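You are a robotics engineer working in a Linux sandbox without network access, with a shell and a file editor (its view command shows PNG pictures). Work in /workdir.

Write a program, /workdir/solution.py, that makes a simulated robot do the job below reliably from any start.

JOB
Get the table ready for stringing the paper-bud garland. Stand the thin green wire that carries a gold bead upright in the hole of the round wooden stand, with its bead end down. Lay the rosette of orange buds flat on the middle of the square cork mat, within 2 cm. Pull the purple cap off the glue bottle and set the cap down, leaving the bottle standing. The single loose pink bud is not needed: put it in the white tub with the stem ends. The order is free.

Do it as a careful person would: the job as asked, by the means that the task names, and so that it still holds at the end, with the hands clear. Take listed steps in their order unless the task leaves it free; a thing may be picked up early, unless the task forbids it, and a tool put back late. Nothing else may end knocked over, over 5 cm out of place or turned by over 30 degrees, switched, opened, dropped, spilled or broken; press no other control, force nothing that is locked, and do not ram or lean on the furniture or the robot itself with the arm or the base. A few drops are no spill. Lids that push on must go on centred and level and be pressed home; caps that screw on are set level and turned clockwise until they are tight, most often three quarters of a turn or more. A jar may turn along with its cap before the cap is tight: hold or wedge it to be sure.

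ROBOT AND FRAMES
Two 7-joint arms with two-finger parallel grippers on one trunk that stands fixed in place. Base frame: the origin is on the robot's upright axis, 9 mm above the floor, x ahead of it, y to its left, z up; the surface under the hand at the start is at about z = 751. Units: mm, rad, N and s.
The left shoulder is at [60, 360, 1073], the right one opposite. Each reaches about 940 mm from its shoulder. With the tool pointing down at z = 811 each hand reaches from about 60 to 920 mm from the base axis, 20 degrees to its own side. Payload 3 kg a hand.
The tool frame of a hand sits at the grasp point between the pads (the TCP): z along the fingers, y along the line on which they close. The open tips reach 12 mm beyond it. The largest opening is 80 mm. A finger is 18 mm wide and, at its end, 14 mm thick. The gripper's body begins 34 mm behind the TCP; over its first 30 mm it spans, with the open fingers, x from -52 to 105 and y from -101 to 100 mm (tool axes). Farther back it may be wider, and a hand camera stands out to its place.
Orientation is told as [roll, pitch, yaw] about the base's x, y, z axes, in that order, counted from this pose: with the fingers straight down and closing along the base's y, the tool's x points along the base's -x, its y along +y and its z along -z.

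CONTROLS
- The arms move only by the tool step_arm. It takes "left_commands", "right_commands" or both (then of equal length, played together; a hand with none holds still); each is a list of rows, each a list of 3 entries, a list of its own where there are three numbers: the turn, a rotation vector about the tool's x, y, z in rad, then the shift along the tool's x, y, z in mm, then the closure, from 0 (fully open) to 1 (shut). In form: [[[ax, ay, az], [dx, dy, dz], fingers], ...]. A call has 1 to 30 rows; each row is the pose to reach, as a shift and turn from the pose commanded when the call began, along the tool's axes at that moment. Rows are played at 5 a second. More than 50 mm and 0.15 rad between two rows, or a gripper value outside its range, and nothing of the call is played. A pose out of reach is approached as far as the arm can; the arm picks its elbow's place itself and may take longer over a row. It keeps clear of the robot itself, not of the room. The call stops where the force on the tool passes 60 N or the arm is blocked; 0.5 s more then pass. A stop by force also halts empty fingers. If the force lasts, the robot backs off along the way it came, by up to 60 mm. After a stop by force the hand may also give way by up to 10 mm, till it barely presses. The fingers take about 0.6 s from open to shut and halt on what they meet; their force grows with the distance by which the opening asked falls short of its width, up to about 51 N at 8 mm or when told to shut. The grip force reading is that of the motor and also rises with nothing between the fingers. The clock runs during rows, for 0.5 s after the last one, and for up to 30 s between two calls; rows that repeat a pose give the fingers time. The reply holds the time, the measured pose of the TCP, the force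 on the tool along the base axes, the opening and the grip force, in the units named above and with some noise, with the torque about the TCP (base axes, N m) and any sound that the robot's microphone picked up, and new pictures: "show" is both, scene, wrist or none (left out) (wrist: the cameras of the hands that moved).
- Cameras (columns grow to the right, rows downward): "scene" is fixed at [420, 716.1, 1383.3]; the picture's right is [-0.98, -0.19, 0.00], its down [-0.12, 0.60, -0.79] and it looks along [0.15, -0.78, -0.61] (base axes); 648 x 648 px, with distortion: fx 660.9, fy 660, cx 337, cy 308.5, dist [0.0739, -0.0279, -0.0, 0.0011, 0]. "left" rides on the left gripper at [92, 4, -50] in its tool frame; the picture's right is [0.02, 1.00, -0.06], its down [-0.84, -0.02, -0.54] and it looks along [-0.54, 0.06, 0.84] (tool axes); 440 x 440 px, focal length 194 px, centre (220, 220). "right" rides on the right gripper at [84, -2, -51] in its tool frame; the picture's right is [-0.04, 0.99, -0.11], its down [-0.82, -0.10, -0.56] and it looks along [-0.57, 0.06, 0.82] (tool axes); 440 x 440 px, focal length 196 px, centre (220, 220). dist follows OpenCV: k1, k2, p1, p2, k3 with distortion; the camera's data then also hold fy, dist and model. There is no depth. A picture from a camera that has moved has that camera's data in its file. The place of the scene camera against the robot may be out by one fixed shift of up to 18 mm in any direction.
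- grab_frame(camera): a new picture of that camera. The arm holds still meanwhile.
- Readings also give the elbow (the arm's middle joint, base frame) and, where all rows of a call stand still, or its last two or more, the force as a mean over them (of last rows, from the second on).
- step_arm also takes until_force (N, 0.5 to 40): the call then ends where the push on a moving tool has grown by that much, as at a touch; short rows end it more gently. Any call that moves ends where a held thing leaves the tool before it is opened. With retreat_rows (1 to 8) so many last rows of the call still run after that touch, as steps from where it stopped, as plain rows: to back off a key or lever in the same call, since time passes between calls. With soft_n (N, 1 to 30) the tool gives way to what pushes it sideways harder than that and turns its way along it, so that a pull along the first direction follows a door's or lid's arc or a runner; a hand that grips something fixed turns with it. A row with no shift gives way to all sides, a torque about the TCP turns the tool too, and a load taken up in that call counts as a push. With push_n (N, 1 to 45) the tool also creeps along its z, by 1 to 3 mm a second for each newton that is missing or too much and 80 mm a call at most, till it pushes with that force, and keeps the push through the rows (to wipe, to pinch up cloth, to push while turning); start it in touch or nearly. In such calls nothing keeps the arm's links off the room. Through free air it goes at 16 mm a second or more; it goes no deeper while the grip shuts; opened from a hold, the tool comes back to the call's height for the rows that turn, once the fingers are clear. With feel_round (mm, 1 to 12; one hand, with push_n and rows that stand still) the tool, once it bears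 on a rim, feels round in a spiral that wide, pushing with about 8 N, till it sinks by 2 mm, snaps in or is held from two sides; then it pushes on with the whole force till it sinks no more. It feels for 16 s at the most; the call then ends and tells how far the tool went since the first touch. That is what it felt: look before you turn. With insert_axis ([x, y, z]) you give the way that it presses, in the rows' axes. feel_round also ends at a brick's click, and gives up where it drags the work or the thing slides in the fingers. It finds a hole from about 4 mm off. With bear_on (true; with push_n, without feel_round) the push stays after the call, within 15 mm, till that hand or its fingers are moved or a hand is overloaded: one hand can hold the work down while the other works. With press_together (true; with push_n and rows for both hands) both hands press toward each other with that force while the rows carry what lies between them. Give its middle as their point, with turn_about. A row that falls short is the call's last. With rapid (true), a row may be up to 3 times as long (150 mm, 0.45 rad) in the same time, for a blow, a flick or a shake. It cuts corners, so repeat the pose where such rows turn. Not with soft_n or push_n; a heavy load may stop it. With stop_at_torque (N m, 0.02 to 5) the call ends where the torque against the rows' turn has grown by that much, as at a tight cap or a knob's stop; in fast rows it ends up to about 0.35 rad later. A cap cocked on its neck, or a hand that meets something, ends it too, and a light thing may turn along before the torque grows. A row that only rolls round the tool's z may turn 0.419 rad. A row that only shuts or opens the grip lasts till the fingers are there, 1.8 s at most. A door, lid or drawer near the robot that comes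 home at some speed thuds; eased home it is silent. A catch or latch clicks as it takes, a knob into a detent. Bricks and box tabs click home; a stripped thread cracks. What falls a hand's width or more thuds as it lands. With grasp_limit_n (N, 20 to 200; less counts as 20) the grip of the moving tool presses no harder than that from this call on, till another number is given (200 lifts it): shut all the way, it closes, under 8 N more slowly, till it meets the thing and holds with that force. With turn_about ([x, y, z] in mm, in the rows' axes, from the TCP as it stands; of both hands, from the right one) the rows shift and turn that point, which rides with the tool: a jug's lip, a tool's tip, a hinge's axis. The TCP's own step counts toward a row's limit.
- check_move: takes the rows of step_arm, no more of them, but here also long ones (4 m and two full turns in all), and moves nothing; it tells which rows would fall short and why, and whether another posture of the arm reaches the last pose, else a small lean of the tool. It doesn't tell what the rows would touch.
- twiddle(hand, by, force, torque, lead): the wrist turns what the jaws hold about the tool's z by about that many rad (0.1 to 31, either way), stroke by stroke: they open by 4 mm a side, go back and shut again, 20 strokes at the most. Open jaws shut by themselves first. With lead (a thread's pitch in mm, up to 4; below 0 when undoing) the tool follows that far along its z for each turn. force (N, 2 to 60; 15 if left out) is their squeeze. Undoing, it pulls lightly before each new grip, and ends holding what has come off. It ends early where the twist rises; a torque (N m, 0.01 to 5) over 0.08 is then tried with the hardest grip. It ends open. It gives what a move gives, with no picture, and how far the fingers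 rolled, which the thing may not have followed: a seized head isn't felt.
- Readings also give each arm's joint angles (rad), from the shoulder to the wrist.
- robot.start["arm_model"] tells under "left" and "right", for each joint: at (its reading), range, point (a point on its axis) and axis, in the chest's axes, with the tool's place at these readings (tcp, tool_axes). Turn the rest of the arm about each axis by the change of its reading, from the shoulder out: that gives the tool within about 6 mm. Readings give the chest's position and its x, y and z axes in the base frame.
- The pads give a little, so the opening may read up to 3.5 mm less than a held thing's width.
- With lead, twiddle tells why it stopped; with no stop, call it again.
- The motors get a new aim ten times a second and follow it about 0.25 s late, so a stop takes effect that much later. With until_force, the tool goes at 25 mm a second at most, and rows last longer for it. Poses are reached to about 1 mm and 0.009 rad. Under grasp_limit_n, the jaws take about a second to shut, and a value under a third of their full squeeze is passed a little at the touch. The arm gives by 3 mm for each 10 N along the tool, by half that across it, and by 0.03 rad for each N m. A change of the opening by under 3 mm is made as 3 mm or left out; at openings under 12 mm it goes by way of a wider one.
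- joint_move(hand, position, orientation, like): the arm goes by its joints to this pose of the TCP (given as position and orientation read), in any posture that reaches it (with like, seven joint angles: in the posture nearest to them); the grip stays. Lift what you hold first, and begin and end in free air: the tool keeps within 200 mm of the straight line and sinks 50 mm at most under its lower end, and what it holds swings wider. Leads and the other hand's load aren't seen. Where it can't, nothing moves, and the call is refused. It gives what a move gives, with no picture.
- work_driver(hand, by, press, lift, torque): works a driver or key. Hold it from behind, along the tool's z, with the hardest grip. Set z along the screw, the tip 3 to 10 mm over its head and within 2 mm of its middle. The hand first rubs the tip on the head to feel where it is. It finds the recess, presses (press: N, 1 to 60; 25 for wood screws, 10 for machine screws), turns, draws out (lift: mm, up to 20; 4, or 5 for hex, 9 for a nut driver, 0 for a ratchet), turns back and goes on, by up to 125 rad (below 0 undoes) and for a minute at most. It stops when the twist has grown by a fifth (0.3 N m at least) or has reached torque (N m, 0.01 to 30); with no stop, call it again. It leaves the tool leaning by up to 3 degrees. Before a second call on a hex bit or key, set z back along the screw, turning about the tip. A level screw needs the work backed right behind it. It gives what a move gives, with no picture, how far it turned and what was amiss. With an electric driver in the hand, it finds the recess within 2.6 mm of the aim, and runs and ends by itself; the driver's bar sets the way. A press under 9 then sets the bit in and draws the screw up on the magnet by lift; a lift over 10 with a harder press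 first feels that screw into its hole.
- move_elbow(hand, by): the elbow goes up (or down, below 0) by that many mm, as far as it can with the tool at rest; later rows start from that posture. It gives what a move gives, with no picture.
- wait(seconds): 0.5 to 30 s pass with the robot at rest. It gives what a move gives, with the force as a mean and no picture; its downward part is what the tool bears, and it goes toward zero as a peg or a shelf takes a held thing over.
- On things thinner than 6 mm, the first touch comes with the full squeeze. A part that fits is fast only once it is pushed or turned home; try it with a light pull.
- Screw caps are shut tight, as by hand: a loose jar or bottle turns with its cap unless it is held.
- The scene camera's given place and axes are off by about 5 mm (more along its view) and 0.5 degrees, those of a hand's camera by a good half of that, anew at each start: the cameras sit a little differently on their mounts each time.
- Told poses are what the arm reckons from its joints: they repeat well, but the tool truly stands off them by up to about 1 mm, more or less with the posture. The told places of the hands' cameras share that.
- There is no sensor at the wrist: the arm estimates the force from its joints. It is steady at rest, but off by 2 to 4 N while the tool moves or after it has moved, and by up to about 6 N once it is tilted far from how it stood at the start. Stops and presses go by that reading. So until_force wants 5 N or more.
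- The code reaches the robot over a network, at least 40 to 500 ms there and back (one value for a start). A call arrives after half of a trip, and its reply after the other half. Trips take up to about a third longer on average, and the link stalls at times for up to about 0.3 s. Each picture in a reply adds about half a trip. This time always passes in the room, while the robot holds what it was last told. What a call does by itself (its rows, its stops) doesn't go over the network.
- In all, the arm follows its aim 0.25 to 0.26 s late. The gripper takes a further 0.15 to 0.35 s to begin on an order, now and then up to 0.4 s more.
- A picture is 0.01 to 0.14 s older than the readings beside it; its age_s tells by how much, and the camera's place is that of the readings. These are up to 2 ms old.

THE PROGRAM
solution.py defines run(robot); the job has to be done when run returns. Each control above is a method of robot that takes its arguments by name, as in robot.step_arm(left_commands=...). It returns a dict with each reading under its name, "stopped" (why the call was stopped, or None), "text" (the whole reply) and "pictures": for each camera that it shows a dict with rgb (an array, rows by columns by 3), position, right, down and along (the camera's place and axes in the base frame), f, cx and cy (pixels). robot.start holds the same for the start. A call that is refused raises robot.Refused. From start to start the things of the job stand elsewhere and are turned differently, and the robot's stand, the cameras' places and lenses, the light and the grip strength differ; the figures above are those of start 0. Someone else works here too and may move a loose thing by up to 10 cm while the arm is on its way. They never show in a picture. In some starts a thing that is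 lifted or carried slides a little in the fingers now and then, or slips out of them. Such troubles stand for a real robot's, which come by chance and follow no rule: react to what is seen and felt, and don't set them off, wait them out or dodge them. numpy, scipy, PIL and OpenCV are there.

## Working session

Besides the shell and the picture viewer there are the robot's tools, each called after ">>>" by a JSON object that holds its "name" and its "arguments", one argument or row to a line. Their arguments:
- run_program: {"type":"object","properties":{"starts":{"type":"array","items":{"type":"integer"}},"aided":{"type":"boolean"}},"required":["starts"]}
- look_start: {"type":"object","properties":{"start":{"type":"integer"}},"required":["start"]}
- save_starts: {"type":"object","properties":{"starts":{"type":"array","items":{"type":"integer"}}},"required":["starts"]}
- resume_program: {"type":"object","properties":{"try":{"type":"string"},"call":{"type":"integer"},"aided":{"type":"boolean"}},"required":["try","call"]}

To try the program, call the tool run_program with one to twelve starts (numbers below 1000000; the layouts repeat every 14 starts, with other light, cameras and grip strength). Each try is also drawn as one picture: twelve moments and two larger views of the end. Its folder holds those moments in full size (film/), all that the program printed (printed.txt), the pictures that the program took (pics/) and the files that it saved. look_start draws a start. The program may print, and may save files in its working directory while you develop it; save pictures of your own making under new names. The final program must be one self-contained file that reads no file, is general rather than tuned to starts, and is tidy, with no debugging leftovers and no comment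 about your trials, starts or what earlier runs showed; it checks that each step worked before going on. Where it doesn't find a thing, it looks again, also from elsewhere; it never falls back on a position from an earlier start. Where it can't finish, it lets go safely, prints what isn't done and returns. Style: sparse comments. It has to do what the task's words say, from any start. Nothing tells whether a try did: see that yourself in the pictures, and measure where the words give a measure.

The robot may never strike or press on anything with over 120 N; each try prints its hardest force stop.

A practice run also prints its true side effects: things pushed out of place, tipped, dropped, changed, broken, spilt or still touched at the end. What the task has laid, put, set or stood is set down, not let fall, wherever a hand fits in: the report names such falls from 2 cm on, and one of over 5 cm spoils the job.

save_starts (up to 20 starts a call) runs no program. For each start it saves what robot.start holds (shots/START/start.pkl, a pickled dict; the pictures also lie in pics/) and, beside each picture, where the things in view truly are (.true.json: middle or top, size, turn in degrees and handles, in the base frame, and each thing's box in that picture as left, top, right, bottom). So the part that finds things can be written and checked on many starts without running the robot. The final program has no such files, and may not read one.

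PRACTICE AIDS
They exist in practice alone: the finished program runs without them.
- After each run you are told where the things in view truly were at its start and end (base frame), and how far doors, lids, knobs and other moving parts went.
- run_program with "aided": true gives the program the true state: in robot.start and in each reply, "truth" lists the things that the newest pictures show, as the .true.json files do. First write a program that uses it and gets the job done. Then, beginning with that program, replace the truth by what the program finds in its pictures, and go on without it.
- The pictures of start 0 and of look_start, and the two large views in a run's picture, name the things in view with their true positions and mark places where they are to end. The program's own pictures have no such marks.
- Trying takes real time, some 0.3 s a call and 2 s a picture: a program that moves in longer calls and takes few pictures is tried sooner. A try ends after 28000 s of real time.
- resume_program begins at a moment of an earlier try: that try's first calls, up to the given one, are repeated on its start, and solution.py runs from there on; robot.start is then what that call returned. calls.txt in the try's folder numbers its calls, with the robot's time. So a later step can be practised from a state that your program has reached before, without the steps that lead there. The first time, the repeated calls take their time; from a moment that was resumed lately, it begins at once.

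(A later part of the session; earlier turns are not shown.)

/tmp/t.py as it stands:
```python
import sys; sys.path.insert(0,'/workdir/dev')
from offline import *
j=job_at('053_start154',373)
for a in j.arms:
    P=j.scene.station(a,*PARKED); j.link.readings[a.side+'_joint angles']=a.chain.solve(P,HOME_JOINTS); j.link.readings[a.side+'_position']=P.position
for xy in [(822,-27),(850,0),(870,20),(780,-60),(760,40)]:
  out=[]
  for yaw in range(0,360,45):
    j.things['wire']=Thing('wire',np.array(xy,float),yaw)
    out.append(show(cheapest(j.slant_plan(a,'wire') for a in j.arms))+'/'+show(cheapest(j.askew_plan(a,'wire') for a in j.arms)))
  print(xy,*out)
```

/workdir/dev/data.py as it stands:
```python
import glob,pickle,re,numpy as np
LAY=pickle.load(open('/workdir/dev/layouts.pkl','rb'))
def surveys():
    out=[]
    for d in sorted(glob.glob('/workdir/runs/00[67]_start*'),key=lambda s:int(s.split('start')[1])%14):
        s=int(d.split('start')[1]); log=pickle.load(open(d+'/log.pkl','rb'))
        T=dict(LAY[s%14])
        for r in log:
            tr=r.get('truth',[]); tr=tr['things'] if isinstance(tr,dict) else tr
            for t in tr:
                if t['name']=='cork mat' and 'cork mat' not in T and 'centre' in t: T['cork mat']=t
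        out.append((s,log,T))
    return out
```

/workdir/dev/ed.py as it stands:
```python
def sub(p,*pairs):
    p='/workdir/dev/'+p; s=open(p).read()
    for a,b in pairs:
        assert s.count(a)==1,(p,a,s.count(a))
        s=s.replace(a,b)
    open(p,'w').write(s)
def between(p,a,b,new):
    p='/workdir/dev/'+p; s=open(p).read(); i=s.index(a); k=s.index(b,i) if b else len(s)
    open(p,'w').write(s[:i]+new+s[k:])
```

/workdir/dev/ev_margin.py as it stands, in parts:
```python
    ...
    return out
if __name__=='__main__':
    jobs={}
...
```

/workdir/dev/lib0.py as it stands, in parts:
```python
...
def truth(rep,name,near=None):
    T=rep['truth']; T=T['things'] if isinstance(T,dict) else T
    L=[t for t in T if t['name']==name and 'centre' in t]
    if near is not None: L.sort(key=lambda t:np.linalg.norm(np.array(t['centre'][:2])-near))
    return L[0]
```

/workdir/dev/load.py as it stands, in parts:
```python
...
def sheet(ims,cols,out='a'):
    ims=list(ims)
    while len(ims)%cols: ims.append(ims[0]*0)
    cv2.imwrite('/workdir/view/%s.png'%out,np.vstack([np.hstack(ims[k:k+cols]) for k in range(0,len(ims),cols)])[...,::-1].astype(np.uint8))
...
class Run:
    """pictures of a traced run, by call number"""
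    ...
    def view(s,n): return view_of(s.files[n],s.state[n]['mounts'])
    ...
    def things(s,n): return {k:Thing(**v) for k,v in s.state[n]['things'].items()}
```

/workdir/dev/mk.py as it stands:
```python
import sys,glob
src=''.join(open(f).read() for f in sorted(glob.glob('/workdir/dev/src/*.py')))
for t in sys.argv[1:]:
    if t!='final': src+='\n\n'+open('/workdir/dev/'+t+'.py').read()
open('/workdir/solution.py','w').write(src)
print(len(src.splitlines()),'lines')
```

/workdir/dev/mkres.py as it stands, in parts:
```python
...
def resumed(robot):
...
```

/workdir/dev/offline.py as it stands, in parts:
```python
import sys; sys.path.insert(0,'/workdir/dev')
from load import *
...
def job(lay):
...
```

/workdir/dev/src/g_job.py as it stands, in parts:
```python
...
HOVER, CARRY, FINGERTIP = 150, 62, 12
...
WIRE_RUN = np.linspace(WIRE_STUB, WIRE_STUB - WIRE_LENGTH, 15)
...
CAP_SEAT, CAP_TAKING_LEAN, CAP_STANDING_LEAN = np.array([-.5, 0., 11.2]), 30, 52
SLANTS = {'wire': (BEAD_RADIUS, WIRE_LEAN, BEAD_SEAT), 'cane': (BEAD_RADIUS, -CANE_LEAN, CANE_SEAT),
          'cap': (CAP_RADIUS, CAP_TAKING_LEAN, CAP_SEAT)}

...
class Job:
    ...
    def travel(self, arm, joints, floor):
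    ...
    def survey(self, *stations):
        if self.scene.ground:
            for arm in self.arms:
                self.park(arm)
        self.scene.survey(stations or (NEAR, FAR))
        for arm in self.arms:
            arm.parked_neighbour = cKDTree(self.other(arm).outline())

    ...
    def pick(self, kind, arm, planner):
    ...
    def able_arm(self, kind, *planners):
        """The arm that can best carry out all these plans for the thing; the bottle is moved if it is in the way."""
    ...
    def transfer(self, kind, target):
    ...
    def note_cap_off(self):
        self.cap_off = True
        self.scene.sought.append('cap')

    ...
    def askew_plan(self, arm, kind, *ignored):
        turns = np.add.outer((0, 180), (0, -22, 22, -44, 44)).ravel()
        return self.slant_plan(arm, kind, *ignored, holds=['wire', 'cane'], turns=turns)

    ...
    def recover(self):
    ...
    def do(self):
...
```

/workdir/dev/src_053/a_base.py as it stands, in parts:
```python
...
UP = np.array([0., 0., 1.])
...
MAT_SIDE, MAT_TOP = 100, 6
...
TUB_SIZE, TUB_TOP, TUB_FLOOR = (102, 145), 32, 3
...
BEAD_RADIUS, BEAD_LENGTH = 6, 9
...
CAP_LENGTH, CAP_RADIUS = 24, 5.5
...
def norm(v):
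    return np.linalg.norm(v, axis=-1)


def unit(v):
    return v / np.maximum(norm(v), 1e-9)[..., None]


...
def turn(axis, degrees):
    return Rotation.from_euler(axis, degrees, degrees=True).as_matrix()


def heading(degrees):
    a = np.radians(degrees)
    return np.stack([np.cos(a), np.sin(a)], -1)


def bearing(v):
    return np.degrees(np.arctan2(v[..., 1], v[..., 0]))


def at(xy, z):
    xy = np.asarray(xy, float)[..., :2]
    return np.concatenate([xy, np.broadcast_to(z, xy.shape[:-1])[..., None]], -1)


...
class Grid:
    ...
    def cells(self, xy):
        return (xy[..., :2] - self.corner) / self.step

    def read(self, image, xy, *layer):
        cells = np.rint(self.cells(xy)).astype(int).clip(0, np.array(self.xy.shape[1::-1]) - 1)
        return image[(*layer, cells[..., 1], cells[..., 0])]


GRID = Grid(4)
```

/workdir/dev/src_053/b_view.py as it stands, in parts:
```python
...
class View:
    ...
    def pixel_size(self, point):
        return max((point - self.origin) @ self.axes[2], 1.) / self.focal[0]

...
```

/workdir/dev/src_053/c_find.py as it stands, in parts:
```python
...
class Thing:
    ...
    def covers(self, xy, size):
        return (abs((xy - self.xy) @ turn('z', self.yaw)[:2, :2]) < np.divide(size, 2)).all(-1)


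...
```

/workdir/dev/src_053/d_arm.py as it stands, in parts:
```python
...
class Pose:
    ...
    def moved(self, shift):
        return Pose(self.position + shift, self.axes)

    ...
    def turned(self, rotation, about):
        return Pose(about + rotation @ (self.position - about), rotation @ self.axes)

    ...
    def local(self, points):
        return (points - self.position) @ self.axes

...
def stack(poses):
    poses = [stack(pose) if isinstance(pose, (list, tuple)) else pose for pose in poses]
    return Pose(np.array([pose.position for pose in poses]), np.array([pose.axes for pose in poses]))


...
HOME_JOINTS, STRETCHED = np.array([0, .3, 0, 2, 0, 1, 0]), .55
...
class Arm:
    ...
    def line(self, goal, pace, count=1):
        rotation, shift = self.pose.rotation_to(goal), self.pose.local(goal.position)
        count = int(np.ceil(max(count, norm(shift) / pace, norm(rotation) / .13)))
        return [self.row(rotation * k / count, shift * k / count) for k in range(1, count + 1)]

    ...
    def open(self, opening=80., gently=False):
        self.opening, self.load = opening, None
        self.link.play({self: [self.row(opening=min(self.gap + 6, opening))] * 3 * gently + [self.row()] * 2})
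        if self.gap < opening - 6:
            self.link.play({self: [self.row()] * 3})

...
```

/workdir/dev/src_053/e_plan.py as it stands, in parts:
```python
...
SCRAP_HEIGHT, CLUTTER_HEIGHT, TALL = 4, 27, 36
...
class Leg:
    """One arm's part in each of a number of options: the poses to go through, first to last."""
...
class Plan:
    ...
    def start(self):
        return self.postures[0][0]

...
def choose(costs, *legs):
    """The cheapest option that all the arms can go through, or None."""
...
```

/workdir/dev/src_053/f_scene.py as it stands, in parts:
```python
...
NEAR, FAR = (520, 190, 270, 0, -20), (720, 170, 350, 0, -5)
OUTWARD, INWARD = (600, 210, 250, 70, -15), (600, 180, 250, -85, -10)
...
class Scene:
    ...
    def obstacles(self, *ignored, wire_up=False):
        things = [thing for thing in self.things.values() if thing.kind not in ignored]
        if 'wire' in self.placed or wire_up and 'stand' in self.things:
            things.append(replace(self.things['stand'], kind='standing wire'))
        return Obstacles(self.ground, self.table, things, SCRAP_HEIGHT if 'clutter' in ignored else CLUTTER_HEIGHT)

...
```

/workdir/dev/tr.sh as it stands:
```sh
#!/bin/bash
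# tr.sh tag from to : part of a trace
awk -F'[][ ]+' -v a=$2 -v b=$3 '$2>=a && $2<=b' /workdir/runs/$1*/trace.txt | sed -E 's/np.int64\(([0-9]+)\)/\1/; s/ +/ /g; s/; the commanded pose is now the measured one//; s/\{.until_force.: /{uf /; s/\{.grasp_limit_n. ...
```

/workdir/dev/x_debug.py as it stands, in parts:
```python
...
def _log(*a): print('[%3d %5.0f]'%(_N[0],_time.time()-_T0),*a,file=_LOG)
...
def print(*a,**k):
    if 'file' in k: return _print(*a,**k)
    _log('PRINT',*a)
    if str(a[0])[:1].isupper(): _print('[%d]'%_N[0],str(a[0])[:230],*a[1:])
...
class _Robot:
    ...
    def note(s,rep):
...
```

```bash
cd /workdir && python - <<'E'
import sys; sys.path.insert(0,'dev')
from ed import *
sub('src/g_job.py',("holds=['wire', 'cane'], turns=turns","holds=['wire', 'cane', 'bead'], turns=turns"),
("          'cap': (CAP_RADIUS, CAP_TAKING_LEAN, CAP_SEAT)}","          'bead': (BEAD_RADIUS, 0, (FINGERTIP - BEAD_RADIUS) * UP), 'cap': (CAP_RADIUS, CAP_TAKING_LEAN, CAP_SEAT)}"))
E
python /tmp/t.py; grep -h "locate bottle" runs/053_start154/trace.txt | head -1;  grep -h "locate stand" runs/053_start154/trace.txt | head -1
cat > dev/t_rel.py <<'E'
def run(robot):
    j,r=resumed(robot); j.bottle_home=np.array([807.,-96.]); j.note_cap_off()
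    try: j.do()
    finally: _pickle.dump(_PICS,open('state.pkl','wb')); _pickle.dump(_GROUNDS,open('ground.pkl','wb'))
E
python dev/mkres.py 053_start154 373 t_rel
```

```text
(822, -27)    -  /l   30 r   28/r   28    -  /l   41    -  /l   31    -  /l   30    -  /r   28    -  /l   41 l   31/l   31
(850, 0)    -  /l   31    -  /r   44    -  /l  103    -  /l   42    -  /l   31    -  /r   44    -  /l  103    -  /l   42
(870, 20)    -  /l   44    -  /   -      -  /   -      -  /l   44    -  /l   44    -  /   -      -  /   -      -  /l   44
(780, -60)    -  /r   11    -  /r   11    -  /r   12    -  /r   12    -  /r   11    -  /r   11    -  /r   12    -  /r   12
(760, 40)    -  /l   42    -  /l   37 r   26/r   26    -  /l   36    -  /l   42    -  /l   37    -  /r   26    -  /l   36
[ 13    22]   < locate bottle ([810.5, -96.4], 0.0, 0, 0.65) (0.2s)
[ 13    22]   < locate stand ([920.6, -62.8], 0.0, 0, 0.99) (0.5s)
2009 lines
```

>>> {"name": "resume_program", "arguments": {
  "try": "053_start154",
  "call": 373,
  "aided": true
}}

```text
start 154: the program ran to its end; ended at 961 s after 183 calls; force stops 0; side effects: none; picture: runs/056_start154/film.png
truly, at the start (base frame, mm): garland wire middle [477.0, 67.0, 755.0], turned -72.0 degrees; wire stand middle [920.0, -62.0, 765.0], turned 115.0 degrees; bud rosette middle [568.0, -70.0, 755.0], turned -78.0 degrees; cork mat top [670.0, -25.0, 757.0], turned -91.0 degrees; glue bottle middle [809.0, -97.0, 813.0], turned 62.0 degrees; dyed paper bud middle [493.0, 314.0, 754.0], turned -68.0 degrees; white tub middle [713.0, 153.0, 767.0], turned -98.0 degrees; awl middle [618.0, -356.0, 758.0], turned -92.0 degrees; glue cap middle [809.0, -97.0, 867.0], turned 62.0 degrees; cork mat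 middle [670.0, -25.0, 754.0], turned -88.0 degrees; bud rosette middle [829.0, -200.0, 759.0], turned -92.0 degrees; bud rosette middle [827.0, -266.0, 759.0], turned -75.0 degrees; steel tray middle [858.0, -234.0, 758.0], turned -92.0 degrees; thread drawer middle [557.0, -37.0, 648.0], slid to 0.0 (shut 0.0, open 300.0); bud rosette middle [889.0, -203.0, 759.0], turned -58.0 degrees; desk fan vanes middle [970.0, -325.0, 942.0], turned to 0.0 degrees (shut 0.0, open 180.0)
truly, at the end (base frame, mm): garland wire middle [912.0, -91.0, 826.0], turned 151.0 degrees; wire stand middle [913.0, -91.0, 765.0], turned 110.0 degrees; bud rosette middle [671.0, -25.0, 761.0], turned -61.0 degrees; cork mat top [670.0, -25.0, 757.0], turned -91.0 degrees; glue bottle middle [808.0, -96.0, 813.0], turned 63.0 degrees; dyed paper bud middle [718.0, 144.0, 755.0], turned -67.0 degrees; white tub middle [713.0, 153.0, 767.0], turned -98.0 degrees; awl middle [618.0, -356.0, 758.0], turned -92.0 degrees; steel dish middle [686.0, 518.0, 764.0], turned -92.0 degrees; glue cap middle [499.0, -214.0, 763.0], turned 36.0 degrees
truly, parts that move: thread drawer slides from 0 (shut) to 300 (open) mm: 0 at the start, 0 to 0 on the way, 0 at the end; desk fan vanes turns from 0 (shut) to 180 (open) degrees: 0 at the start, 0 to 0 on the way, 0 at the end; paper drawer slides from 0 (shut) to 300 (open) mm: 0 at the start, 0 to 0 on the way, 0 at the end; desk fan speed dial turns from 0 (shut) to 120 (open) degrees: 0 at the start, 0 to 0 on the way, 0 at the end
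[183] The table is ready.
```

```bash
cd /workdir && dev/tr.sh 056_start154 8 48 130 | grep -E "truth wire|>>|askew|rest_plan|gl |TOUCH|PRINT" | head -40
```

```text
20 < askew_plan left wire bottle ('left', 40.9, 35, [0.4, 0.9, -0.0, 1.3, 1.0, 0.6, 1.6]) (0.1s)
20 < askew_plan right wire bottle ('right', 40.0, 13, [0.3, 0.9, 0.0, 1.2, 0.5, 0.8, -1.2]) (0.1s)
20 >> lay_wire_anew
20 < askew_plan left wire ('left', 40.9, 35, [0.4, 0.9, -0.0, 1.3, 1.0, 0.6, 1.6]) (0.1s)
20 < askew_plan right wire ('right', 40.0, 13, [0.3, 0.9, 0.0, 1.2, 0.5, 0.8, -1.2]) (0.1s)
20 < askew_plan right wire ('right', 40.0, 13, [0.3, 0.9, 0.0, 1.2, 0.5, 0.8, -1.2]) (0.1s)
31 r 15 {uf 5} [822.5 -26.3 765.9] gap 32.4 0.2 F [2. 0.8 2.6] TOUCH
32 r 4 {gl 20} [822.5 -26.3 766. ] gap 11.7 19.1 F [2.3 1.1 2.1] 
32 truth wire [823.0, 15.0, 755.0] 180.0 93 
33 r 4 {gl 200} [822.5 -26.3 766. ] gap 11.3 32.1 F [2.2 0.9 2. ] 
34 truth wire [822.0, 15.0, 802.0] 180.0 93 inhand [-30.8 14.9 26.4]
34 < rest_plan right wire ('right', 67.2, 9, [1.7, 0.6, -0.8, 2.4, 0.1, 0.2, 1.3]) (1.7s)
35 truth wire [818.0, 16.0, 862.0] -177.0 93 inhand [-30. 17.5 26.2]
36 truth wire [732.0, 12.0, 854.0] 158.0 106 inhand [-30.3 17.5 25.6]
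37 truth wire [620.0, 0.0, 854.0] 125.0 105 inhand [-30.4 17.6 25.3]
38 truth wire [498.0, -18.0, 862.0] 93.0 93 inhand [-30.3 17.5 26.3]
39 truth wire [497.0, -18.0, 798.0] 93.0 92 inhand [-30. 17.5 25.1]
40 truth wire [498.0, -15.0, 783.0] 97.0 93 inhand [-29.7 19.6 25.8]
41 r 30 {uf 5} [455.8 -19.5 766. ] gap 11.3 32.5 F [-0.1 2.1 0.2] TOUCH
41 truth wire [498.0, -15.0, 755.0] 97.0 93 inhand [-29.6 19.5 25.8]
42 truth wire [498.0, -16.0, 755.0] 97.0 93 
44 >> survey
```

```bash
cd /workdir && cat > /tmp/t.py <<'E'
import sys; sys.path.insert(0,'/workdir/dev')
from offline import *
ims=[]
for lay in range(14):
    j=job(lay); out=[]
    o=j.scene.obstacles(); im=np.repeat((o.near*4).clip(0,255).astype(np.uint8)[...,None],3,2); im[o.near>0]+=np.uint8(0); im[(o.near>0)&(o.near<10)]=(110,80,40)
    for k,t,c in (('bud','tub',(255,100,200)),('rosette','mat',(255,160,0)),('wire','stand',(0,255,0))):
        o=j.scene.obstacles(k,t,'bottle'); a,b=j.things[k].xy,j.things[t].xy
        if k=='wire': b=b-55*unit(b-(60,0))
        s=np.linspace(0,1,40)[:,None]; n=heading(bearing(b-a)+90)
        ex=[(GRID.read(o.near,a+s*(b-a)+by*np.sin(np.pi*s)*n)>SCRAP_HEIGHT).mean() for by in (0,-45,45,-90,90,-130,130)]
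        out.append('%s %3.0f mm %.2f>%.2f'%(k[:3],norm(b-a),ex[0],min(ex)))
        cv2.line(im,tuple(map(int,GRID.cells(a))),tuple(map(int,GRID.cells(b))),c)
        j.things[k].xy=j.things[t].xy
    print(lay,*out); ims.append(np.ascontiguousarray(im[70:370,50:250].transpose(1,0,2)[::-1,::-1]))
sheet(ims,4)
E
python /tmp/t.py
```

```text
0 bud 282 mm 0.00>0.00 ros 112 mm 0.00>0.00 wir 374 mm 0.28>0.00
1 bud 241 mm 0.00>0.00 ros 228 mm 0.00>0.00 wir 344 mm 0.28>0.00
2 bud 270 mm 0.00>0.00 ros 303 mm 0.00>0.00 wir 361 mm 0.00>0.00
3 bud 264 mm 0.00>0.00 ros 157 mm 0.00>0.00 wir 292 mm 0.42>0.00
4 bud 145 mm 0.00>0.00 ros 243 mm 0.00>0.00 wir 333 mm 0.28>0.00
5 bud 139 mm 0.00>0.00 ros 266 mm 0.00>0.00 wir 222 mm 0.00>0.00
6 bud 153 mm 0.00>0.00 ros 172 mm 0.00>0.00 wir 290 mm 0.20>0.00
7 bud 158 mm 0.00>0.00 ros 159 mm 0.00>0.00 wir 348 mm 0.00>0.00
8 bud 252 mm 0.00>0.00 ros 269 mm 0.00>0.00 wir 442 mm 0.00>0.00
9 bud 246 mm 0.00>0.00 ros 213 mm 0.00>0.00 wir 254 mm 0.00>0.00
10 bud 138 mm 0.00>0.00 ros 101 mm 0.00>0.00 wir 364 mm 0.03>0.03
11 bud 149 mm 0.00>0.00 ros 236 mm 0.00>0.00 wir 382 mm 0.35>0.00
12 bud 325 mm 0.00>0.00 ros 223 mm 0.00>0.00 wir 302 mm 0.45>0.00
13 bud 120 mm 0.00>0.00 ros 219 mm 0.00>0.00 wir 217 mm 0.00>0.00
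```

View /workdir/view/a.png

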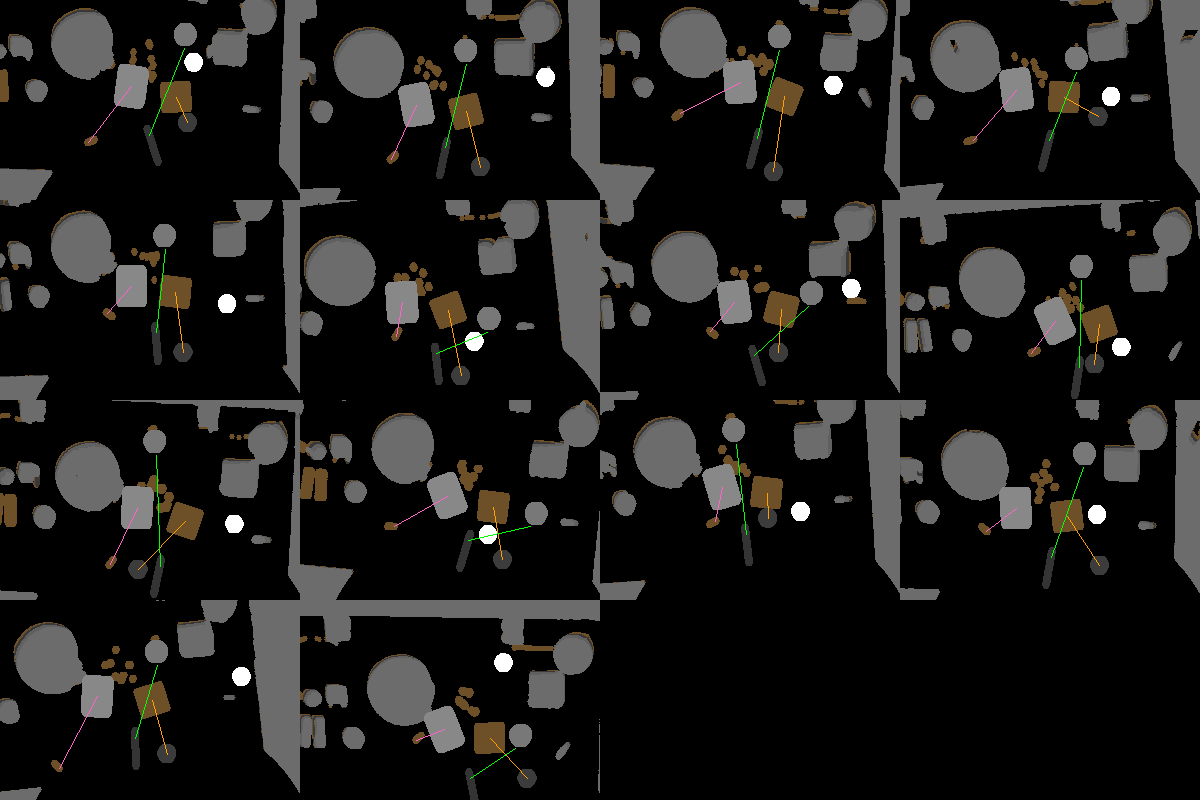

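```bash
cd /workdir && cat > dev/x_drop.py <<'E'
def run(robot):
    r=_Robot(robot); r.note(robot.start); j=Job(r); _JOB.append(j); sc=j.scene
    rng=np.random.default_rng(int(robot.start['left_position'][0]*10))
    def true_wire():
        c,yaw,tilt=r.truth['wire']; t=np.radians(tilt); b=np.array(c)+43*at(heading(yaw+90)*np.sin(t),-np.cos(t))
        h=b[2]-j.table-6
        return Thing('wire',b[:2],yaw+90,0 if h<2.2 else TUB_FLOOR if j.things['tub'].covers(b[:2],TUB_SIZE) else MAT_TOP)
    loc=sc.locate
    def locate(kind,views,*a):
        t=loc(kind,views,*a)
        if kind=='wire':
            T=true_wire(); _log('TRUEWIRE',T.xy,T.yaw,T.base,r.truth['wire'][2],'ok' if t and norm(t.xy-T.xy)<5 else 'MISS')
            if not t or norm(t.xy-T.xy)>4 or heading(t.yaw)@heading(T.yaw)<.98: t=sc.things['wire']=T
        return t
    if USE_TRUTH: sc.locate=locate
    try:
        j.survey(NEAR,OUTWARD,FAR,INWARD); j.transfer('rosette','mat'); j.survey()
        m,t,s=(j.things[k].xy for k in('mat','tub','stand'))
        d=GRID.xy[sc.ground.heights==SCRAP_HEIGHT]; d=d[norm(d-(m+t)/2)<170]; d=d[np.argsort(d[:,0])[:len(d)//2]]
        u=unit(m-t)
        T=[m-38*u+rng.normal(0,6,2),d[rng.integers(len(d))],t+66*u,m+(36,0)+rng.normal(0,6,2),s-50*unit(s-(60,0)),d[rng.integers(len(d))],m+rng.normal(0,10,2),t+20*u]
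        for k,xy in enumerate(T):
            try:
                arm=j.able_arm('wire',j.askew_plan); w=j.pick('wire',arm,j.askew_plan)
                arm.load.points=arm.load.refuge.local(at(w.xy+np.outer(WIRE_RUN,heading(w.yaw)),j.table+w.base))
                P=arm.load.refuge.moved(-at(w.xy,w.base)); yaws=rng.normal(0,35,12)
                p=choose(np.arange(12)*3,Leg(arm,[[P.turned(turn('z',y-w.yaw),0.).moved(at(xy,55.))] for y in yaws],sc.obstacles(),30,STRETCHED))
                if p: j.travel(arm,p.start,CARRY); arm.open(50); _log('DROPPED',k,xy)
            except Trouble as e: print('Could not',k,e)
            j.recover(); j.survey()
    finally: _pickle.dump(_PICS,open('state.pkl','wb')); _pickle.dump(_GROUNDS,open('ground.pkl','wb'))
USE_TRUTH=True
E
python dev/mk.py x_debug x_drop; sed -n 1,30p dev/src/b_view.py; sed -n 66,76p dev/src/b_view.py
```

```text
2043 lines


# ---------------------------------------------------------------- pictures

class View:
    """One picture with its camera, and how much each of its pixels has of the colours that matter."""

    def __init__(self, picture, side, mount):
        self.side = side
        self.rgb = picture['rgb'].astype(np.float32)
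        self.told = np.array([picture[k] for k in ('position', 'right', 'down', 'along')], float)
        self.remount(mount)
        self.focal = np.array([picture['f'], picture.get('fy', picture['f'])], float)
        self.centre = np.array([picture['cx'], picture['cy']], float) - 0.5
        self.dist = np.array(picture.get('dist', np.zeros(5)), float)
        self.light = self.rgb.mean(2)
        r, g, b = cv2.split(self.rgb / (self.rgb.max(2, keepdims=True) + 10))
        self.blue = ramp(b - r, .3, .55) * ramp(g - r, .03, .15) * ramp(b - g, -.02, .08)
        self.solid = 1 - self.blue
        self.warm = ramp(r - b, .08, .25) * ramp(g - b, -.04, .04) * ramp(r - g, -.06, .02)
        self.purple = ramp(np.minimum(r, b) - g, .03, .14) * ramp(b - r, 0, .1) * ramp(b - g, .2, .35)
        self.violet = ramp(r - g, -.05, .04) * ramp(b - r, 0, .1) * ramp(b - g, .2, .35)
        self.pink = ramp(r - g, .06, .2) * ramp(b - g, -.08, .02) * ramp(b - r, .35, .15)
        self.green = ramp(g - r, .04, .16) * ramp(g - b, -.16, .02)
        self.gold = ramp(r - b, -.3, 0)
        self.pale = ramp(np.minimum(np.minimum(r, g), b), .45, .6)

    def remount(self, mount):
        """Corrects the camera's told pose by a shift and a turn in its own axes."""
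        self.origin = self.told[0] + mount[:3] @ self.told[1:]
    def spots(self, image, z, least, most):
        """The middle pixel and all pixels of each patch of that colour whose area, at that height, is in bounds."""
        for pixels in blobs(image > .4, 2):
            weights = image[pixels[:, 1], pixels[:, 0]]
            middle = np.average(pixels, 0, weights)
            point = at(self.on_plane(middle, z), z)
            area = weights.sum() * self.pixel_size(point) ** 2 * (self.ray(middle) @ self.axes[2])
            if 200 < norm(point[:2]) < 1100 and least < area < most:
                yield middle, pixels

    def islands(self, z, least, most):
```

>>> {"name": "run_program", "arguments": {
  "starts": [127,138,148,137],
  "aided": true
}}

```text
start 127: the program ran to its end; ended at 529 s after 282 calls; force stops 0; side effects: none; picture: runs/057_start127/film.png
truly, at the start (base frame, mm): garland wire middle [426.0, 105.0, 768.0], turned -102.0 degrees; wire stand middle [857.0, 15.0, 778.0], turned -86.0 degrees; bud rosette middle [391.0, -43.0, 768.0], turned 36.0 degrees; cork mat top [612.0, 15.0, 770.0], turned -79.0 degrees; glue bottle middle [749.0, -305.0, 826.0], turned 161.0 degrees; dyed paper bud middle [428.0, 307.0, 767.0], turned -49.0 degrees; white tub middle [639.0, 212.0, 780.0], turned -80.0 degrees; glue cap middle [749.0, -305.0, 880.0], turned 161.0 degrees; awl middle [588.0, -311.0, 772.0], turned -89.0 degrees; desk fan vanes middle [938.0, -260.0, 955.0], turned to 0.0 degrees (shut 0.0, open 180.0); bud rosette middle [792.0, -209.0, 772.0], turned -72.0 degrees; bud rosette middle [790.0, -143.0, 772.0], turned -89.0 degrees; steel tray middle [820.0, -175.0, 771.0], turned -89.0 degrees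; medium-stemmed paper bud middle [700.0, 360.0, 772.0], turned 61.0 degrees; long-stemmed paper bud middle [719.0, 344.0, 772.0], turned -13.0 degrees; cork mat middle [612.0, 15.0, 767.0], turned -76.0 degrees
truly, at the end (base frame, mm): garland wire middle [687.0, 97.0, 768.0], turned 106.0 degrees; wire stand middle [857.0, 15.0, 778.0], turned -86.0 degrees; bud rosette middle [612.0, 9.0, 774.0], turned -2.0 degrees; cork mat top [614.0, 13.0, 770.0], turned -80.0 degrees; glue bottle middle [749.0, -305.0, 826.0], turned 161.0 degrees; dyed paper bud middle [428.0, 307.0, 767.0], turned -49.0 degrees; white tub middle [639.0, 212.0, 780.0], turned -80.0 degrees; awl middle [588.0, -311.0, 772.0], turned -89.0 degrees; medium-stemmed paper bud middle [709.0, 433.0, 772.0], turned -39.0 degrees
truly, parts that move: desk fan vanes turns from 0 (shut) to 180 (open) degrees: 0 at the start, 0 to 0 on the way, 0 at the end; thread drawer slides from 0 (shut) to 300 (open) mm: 0 at the start, 0 to 0 on the way, 0 at the end
[94] Could not 1 the fingers did not shut on the wire
[123] Could not 2 the fingers did not shut on the wire
[151] Could not 3 the fingers did not shut on the wire
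[179] Could not 4 the fingers did not shut on the wire
[238] Could not 6 the fingers did not get down beside the wire
[266] Could not 7 the fingers did not get down beside the wire

start 138: the program ran to its end; ended at 460 s after 298 calls; force stops 0; side effects: none; picture: runs/057_start138/film.png
truly, at the start (base frame, mm): garland wire middle [464.0, 136.0, 765.0], turned -89.0 degrees; wire stand middle [851.0, 52.0, 775.0], turned -100.0 degrees; bud rosette middle [443.0, 11.0, 765.0], turned 97.0 degrees; cork mat top [658.0, 70.0, 767.0], turned -76.0 degrees; glue bottle middle [752.0, -287.0, 823.0], turned 159.0 degrees; dyed paper bud middle [394.0, 450.0, 763.0], turned 47.0 degrees; white tub middle [673.0, 289.0, 777.0], turned -93.0 degrees; glue cap middle [752.0, -287.0, 877.0], turned 159.0 degrees; printed card disc middle [732.0, 190.0, 761.0], turned -45.0 degrees; white card disc middle [747.0, 211.0, 761.0], turned -84.0 degrees; medium-stemmed paper bud middle [712.0, 421.0, 768.0], turned 66.0 degrees; short-stemmed paper bud middle [759.0, 371.0, 769.0], turned -102.0 degrees; long-stemmed paper bud middle [733.0, 407.0, 768.0], turned -8.0 degrees; printed card disc middle [749.0, 180.0, 762.0], turned -137.0 degrees; awl middle [661.0, -258.0, 768.0], turned -84.0 degrees; medium-stemmed paper bud middle [735.0, 414.0, 768.0], turned -28.0 degrees
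truly, at the end (base frame, mm): garland wire middle [647.0, 241.0, 796.0], turned -44.0 degrees; wire stand middle [860.0, 40.0, 775.0], turned -96.0 degrees; bud rosette middle [650.0, 59.0, 771.0], turned 120.0 degrees; cork mat top [650.0, 58.0, 767.0], turned -76.0 degrees; glue bottle middle [752.0, -287.0, 823.0], turned 159.0 degrees; dyed paper bud middle [394.0, 450.0, 763.0], turned 47.0 degrees; white tub middle [673.0, 289.0, 777.0], turned -93.0 degrees; steel dish middle [598.0, 617.0, 775.0], turned -84.0 degrees; medium-stemmed paper bud middle [715.0, 494.0, 769.0], turned -34.0 degrees
truly, parts that move: desk fan vanes turns from 0 (shut) to 180 (open) degrees: 0 at the start, 0 to 0 on the way, 0 at the end; thread drawer slides from 0 (shut) to 300 (open) mm: 0 at the start, 0 to 0 on the way, 0 at the end
[99] Could not 1 the fingers did not get down beside the wire
[127] Could not 2 the fingers did not get down beside the wire
[218] Could not 5 the right hand fell short of a pose
[247] Could not 6 the left hand fell short of a pose

start 148: the program ran to its end; ended at 505 s after 289 calls; force stops 0; side effects: none; picture: runs/057_start148/film.png
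truly, at the start (base frame, mm): garland wire middle [353.0, 48.0, 770.0], turned -102.0 degrees; wire stand middle [892.0, 59.0, 780.0], turned -121.0 degrees; bud rosette middle [381.0, 126.0, 770.0], turned -54.0 degrees; cork mat top [573.0, -63.0, 772.0], turned -111.0 degrees; glue bottle middle [562.0, -259.0, 828.0], turned 0.0 degrees; dyed paper bud middle [408.0, 234.0, 768.0], turned -37.0 degrees; white tub middle [627.0, 129.0, 782.0], turned -92.0 degrees; glue cap middle [562.0, -259.0, 881.0], turned 0.0 degrees; short-stemmed paper bud middle [649.0, 282.0, 774.0], turned -147.0 degrees; short-stemmed paper bud middle [663.0, 264.0, 774.0], turned 113.0 degrees; short-stemmed paper bud middle [668.0, 272.0, 773.0], turned -59.0 degrees; long-stemmed paper bud middle [656.0, 325.0, 773.0], turned -54.0 degrees; short-stemmed paper bud middle [680.0, 253.0, 775.0], turned -47.0 degrees; cork mat middle [573.0, -63.0, 769.0], turned -108.0 degrees; medium-stemmed paper bud middle [651.0, 350.0, 773.0], turned 21.0 degrees; short-stemmed paper bud middle [685.0, 246.0, 774.0], turned 83.0 degrees
truly, at the end (base frame, mm): garland wire middle [580.0, 98.0, 791.0], turned -43.0 degrees; wire stand middle [892.0, 59.0, 780.0], turned -121.0 degrees; bud rosette middle [594.0, -79.0, 776.0], turned -100.0 degrees; cork mat top [591.0, -61.0, 772.0], turned -114.0 degrees; glue bottle middle [562.0, -259.0, 828.0], turned 0.0 degrees; dyed paper bud middle [408.0, 234.0, 768.0], turned -37.0 degrees; white tub middle [627.0, 129.0, 782.0], turned -92.0 degrees; awl middle [496.0, -387.0, 773.0], turned -93.0 degrees; glue cap middle [562.0, -259.0, 881.0], turned 0.0 degrees; steel dish middle [583.0, 486.0, 779.0], turned -93.0 degrees; printed card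 strip middle [616.0, 634.0, 766.0], turned -89.0 degrees; medium-stemmed paper bud middle [651.0, 350.0, 773.0], turned 21.0 degrees; printed card strip middle [622.0, 689.0, 766.0], turned -96.0 degrees; long-stemmed paper bud middle [656.0, 325.0, 773.0], turned -54.0 degrees; punch button middle [734.0, 552.0, 810.0], slid to -0.0 (shut 0.0, open 8.0); medium-stemmed paper bud middle [663.0, 328.0, 773.0], turned -74.0 degrees
truly, parts that move: desk fan vanes turns from 0 (shut) to 180 (open) degrees: 0 at the start, 0 to 0 on the way, 0 at the end; punch button slides from 0 (shut) to 8 (open) mm: -0 at the start, -0 to -0 on the way, -0 at the end
[102] Could not 1 the fingers did not shut on the wire
[130] Could not 2 the fingers did not get down beside the wire
[158] Could not 3 the fingers did not get down beside the wire
[185] Could not 4 the fingers did not get down beside the wire
[212] Could not 5 the fingers did not get down beside the wire
[242] Could not 6 the wire did not come up with the fingers

start 137: the program ran to its end; ended at 529 s after 297 calls; force stops 1, the hardest at 60 N; side effects: none; picture: runs/057_start137/film.png
truly, at the start (base frame, mm): garland wire middle [387.0, 82.0, 764.0], turned -100.0 degrees; wire stand middle [843.0, -60.0, 774.0], turned -76.0 degrees; bud rosette middle [397.0, -120.0, 764.0], turned 109.0 degrees; cork mat top [594.0, 10.0, 766.0], turned -88.0 degrees; glue bottle middle [600.0, -110.0, 822.0], turned -12.0 degrees; dyed paper bud middle [541.0, 341.0, 763.0], turned 50.0 degrees; white tub middle [626.0, 215.0, 776.0], turned -88.0 degrees; glue cap middle [600.0, -110.0, 876.0], turned -12.0 degrees; awl middle [554.0, -329.0, 768.0], turned -90.0 degrees; desk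 fan vanes middle [905.0, -287.0, 951.0], turned to 0.0 degrees (shut 0.0, open 180.0); medium-stemmed paper bud middle [684.0, 339.0, 768.0], turned 59.0 degrees; long-stemmed paper bud middle [703.0, 322.0, 768.0], turned -15.0 degrees; medium-stemmed paper bud middle [707.0, 329.0, 768.0], turned -35.0 degrees; short-stemmed paper bud middle [725.0, 284.0, 768.0], turned -109.0 degrees; bud rosette middle [760.0, -232.0, 768.0], turned -73.0 degrees; bud rosette middle [760.0, -166.0, 768.0], turned -90.0 degrees
truly, at the end (base frame, mm): garland wire middle [536.0, 37.0, 768.0], turned 109.0 degrees; wire stand middle [843.0, -60.0, 774.0], turned -76.0 degrees; bud rosette middle [607.0, 0.0, 770.0], turned -4.0 degrees; cork mat top [589.0, 11.0, 766.0], turned -88.0 degrees; glue bottle middle [600.0, -110.0, 822.0], turned -12.0 degrees; dyed paper bud middle [541.0, 341.0, 763.0], turned 50.0 degrees; white tub middle [618.0, 244.0, 776.0], turned -96.0 degrees; steel dish middle [594.0, 547.0, 774.0], turned -90.0 degrees; awl middle [554.0, -329.0, 768.0], turned -90.0 degrees
truly, parts that move: desk fan vanes turns from 0 (shut) to 180 (open) degrees: 0 at the start, 0 to 0 on the way, 0 at the end
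[156] Could not 3 the left hand stopped (left hand): the force on the tool passed its limit at 60 N (the readings are from after the stop)
[281] Could not 7 the fingers did not get down beside the wire
```

```bash
cd /workdir && cat > dev/mk_drop.py <<'E'
import sys,re; sys.path.insert(0,'/workdir/dev')
from load import *
def surveys_of(tag):
    R=Run(tag); L=open(R.dir+'/trace.txt').read().splitlines(); out=[]; last=None
    for l in L:
        if 'locate mat' in l:
            n=int(l[1:].split()[0]); ns=[k for k in R.state if n-7<=k<=n]
            if len(ns)<4: continue
            T=R.state[ns[-1]]['truth']['wire']
            if last is None or norm(np.subtract(T[0],last[0]))>3: out.append((ns,T))
            last=T
    return R,out[1:]
if __name__=='__main__':
    ims=[]
    for tag in sys.argv[1:]:
        R,S=surveys_of(tag)
        for ns,T in S:
            c=np.array(T[0]); V=[R.view(n) for n in ns]; v=min(V,key=lambda v:v.pixel_size(c))
            g=np.linspace(90,-90,180); P=at(np.stack(np.meshgrid(g,g,indexing='ij'),-1)+c[:2],c[2])
            im=np.ascontiguousarray(v.read(v.rgb,P).astype(np.uint8)); cv2.putText(im,'%s %d t%d'%(tag[-3:],ns[-1],T[2]),(2,12),0,.4,(255,255,0)); ims.append(im)
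    sheet(ims,7)
E
python dev/mk_drop.py 057_start127 057_start138 057_start148 057_start137; dev/tr.sh 057_start137 146 157 150
```

```text
147 l 12 [ 388.9 499.7 1080.9] gap 80.0 0.1 F [ 1.2 -0.9 0.7] 
147 r 12 [ 389.4 -500. 1079.3] gap 80.0 0.0 F [-0.9 -0.1 1. ] 
147 < locate mat ([589.7, 11.0], 5.7, 0, 0.98) (0.4s)
147 < locate tub ([627.0, 214.6], 94.0, 0, 0.93) (0.8s)
147 < locate stand ([843.2, -59.4], 0.0, 0, 0.99) (0.3s)
147 < locate bottle ([599.9, -109.0], 0.0, 0, 0.98) (0.2s)
147 < locate rosette ([590.1, 9.7], 5.0, 6, 1.0) (0.3s)
147 < locate bud ([534.8, 331.4], 47.2, 0, 1.0) (0.0s)
147 < locate wire ([612.5, 147.5], 17.5, 0, 1.0) (0.1s)
147 TRUEWIRE [613.5 145.1] 15.0 0 93 ok
147 < taking_plan left ('left', 86.9, 50, [0.4, 0.3, 0.0, 2.1, -0.0, 0.7, -2.5]) (0.2s)
147 < slant_plan left wire ('left', 86.9, 50, [0.4, 0.3, 0.0, 2.1, -0.0, 0.7, -2.5]) (0.2s)
147 < askew_plan left wire ('left', 86.9, 50, [0.4, 0.3, 0.0, 2.1, -0.0, 0.7, -2.5]) (0.2s)
147 < taking_plan right ('right', 88.6, 50, [0.7, 0.8, -0.0, 1.3, 0.0, 1.1, -2.7]) (0.2s)
147 < slant_plan right wire ('right', 88.6, 50, [0.7, 0.8, -0.0, 1.3, 0.0, 1.1, -2.7]) (0.2s)
147 < askew_plan right wire ('right', 88.6, 50, [0.7, 0.8, -0.0, 1.3, 0.0, 1.1, -2.7]) (0.2s)
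147 < taking_plan left ('left', 86.9, 50, [0.4, 0.3, 0.0, 2.1, -0.0, 0.7, -2.5]) (0.2s)
147 < slant_plan left wire ('left', 86.9, 50, [0.4, 0.3, 0.0, 2.1, -0.0, 0.7, -2.5]) (0.2s)
147 < askew_plan left wire ('left', 86.9, 50, [0.4, 0.3, 0.0, 2.1, -0.0, 0.7, -2.5]) (0.2s)
148 l 2 [ 389.1 499.5 1080.9] gap 31.6 0.0 F [ 1. -0.9 0.8] 
149 l 0 JM 0.02 [ 490.4 339.2 1003.3] gap 31.6 0.0 
150 l 0 JM 0.01 [592.4 179.6 930.9] gap 31.6 0.0 
151 l 0 JM 0.05 [612.1 147.3 910.8] gap 31.6 0.1 
152 l 3 [612.7 148.7 910.9] gap 31.6 0.1 F [ 0.1 -1.1 0.4] 
153 < locate wire ([612.3, 147.3], 17.5, 0, 1.0) (0.0s)
153 TRUEWIRE [613.5 145.1] 15.0 0 93 ok
154 l 5 [611.8 146.6 821.7] gap 31.6 0.1 F [ 1. -0.4 1.3] 
155 < locate wire ([612.0, 147.6], 17.5, 0, 1.0) (0.1s)
155 TRUEWIRE [613.5 145.1] 15.0 0 93 ok
156 l 0 JM 0.02 [611.2 147.1 803.2] gap 31.6 0.5 stopped (left hand): the force on the tool passed its limit at 60 N (the readings are from after the 
156 truth tub [625.0, 219.0, 782.0] -90.0 8 
156 PRINT Could not 3 the left hand stopped (left hand): the force on the tool passed its limit at 60 N (the readings are from after the stop)
156 >> recover
157 wait {'seconds': 1} 
157 truth tub [625.0, 219.0, 780.0] -90.0 6 
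```

View /workdir/view/a.png

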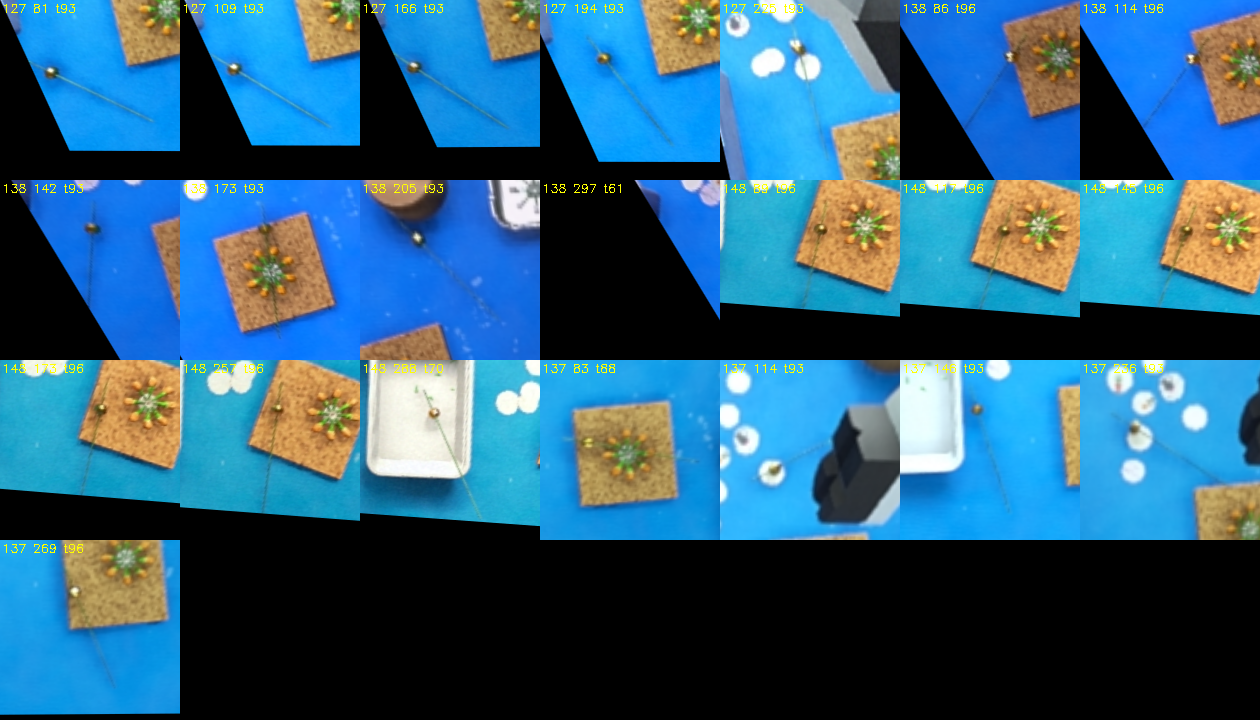

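```bash
cd /workdir && cat > dev/drops.py <<'E'
from mk_drop import *
# tag, survey call, rough direction from the middle to the bead
CASES=[('057_start127',225,10),('057_start138',86,-35),('057_start138',114,-35),('057_start138',173,8),('057_start138',205,40),('057_start138',297,-45),('057_start148',89,-12),('057_start148',145,-12),('057_start148',257,-12),('057_start148',288,25),('057_start137',83,85),('057_start137',114,115),('057_start137',146,15),('057_start137',236,55),('057_start137',269,25)]
try: CASES+=pickle.load(open('/workdir/dev/more_drops.pkl','rb'))
except Exception: pass
def cases():
    cache={}
    for tag,n,d in CASES:
        if tag not in cache: cache={tag:Run(tag)}
        R=cache[tag]; ns=[k for k in R.state if n-5<=k<=n]; c,yaw,tilt=R.state[n]['truth']['wire']; yaw+=90
        if heading(yaw)@heading(d)<0: yaw+=180
        t=np.radians(tilt); b=np.array(c)+43*at(heading(yaw)*np.sin(t),-np.cos(t))
        yield R,tag,ns,b,yaw%360
if __name__=='__main__':
    ims=[]
    for R,tag,ns,b,yaw in cases():
        for n in ns:
            v=R.view(n); g=np.linspace(30,-30,100); P=at(np.stack(np.meshgrid(g,g,indexing='ij'),-1)+b[:2],b[2])
            im=np.ascontiguousarray(v.read(v.rgb,P).astype(np.uint8)); cv2.putText(im,'%s %d'%(tag[-3:],n),(2,10),0,.33,(255,255,0)); ims.append(im)
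    sheet(ims,12)
E
cd dev && python drops.py
```

```text
(no output)
```

View /workdir/view/a.png

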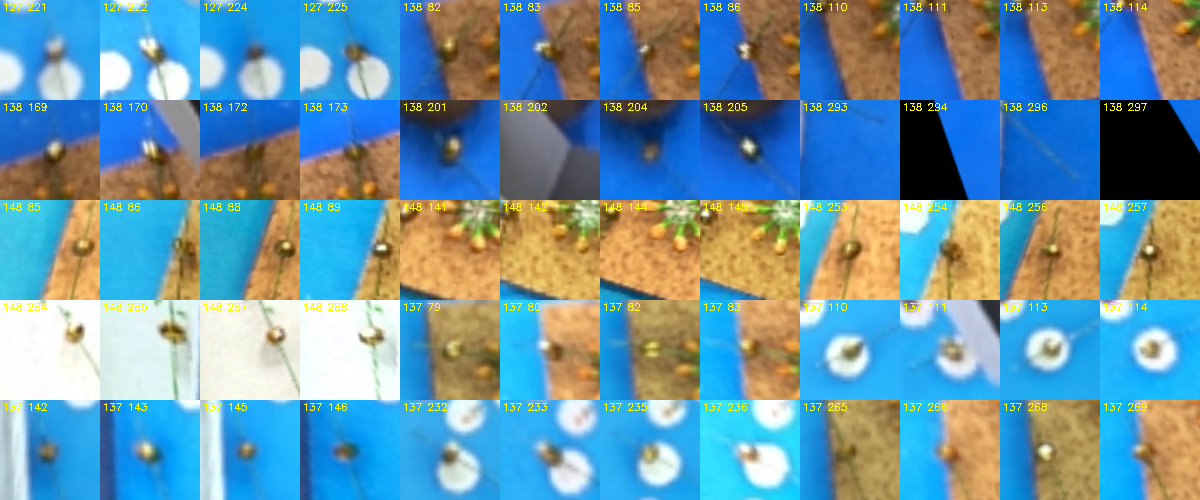

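```bash
cd /workdir && cat > dev/drops2.py <<'E'
from mk_drop import *
def close_views():
    for d in sorted(glob.glob('/workdir/runs/057_*')):
        tag=os.path.basename(d); R=Run(tag); last=[]
        for n in sorted(R.state):
            st=R.state[n]
            if n<70: continue
            v=R.view(n); c,yaw,tilt=st['truth']['wire']
            if v.origin[2]-st['table']>225: continue
            yield R,tag,n,v,np.array(c),yaw,tilt
if __name__=='__main__':
    ims=[]
    for R,tag,n,v,c,yaw,tilt in close_views():
        if tag[-3:]=='127' and n<225 or tag[-3:]=='148' and 150<n<230: continue
        g=np.linspace(80,-80,160); P=at(np.stack(np.meshgrid(g,g,indexing='ij'),-1)+c[:2],c[2]+2)
        im=np.ascontiguousarray(v.read(v.rgb,P).astype(np.uint8)); cv2.putText(im,'%s %d'%(tag[-3:],n),(2,10),0,.33,(255,255,0)); ims.append(im)
    sheet(ims,8)
E
cd dev && python drops2.py
```

```text
(no output)
```

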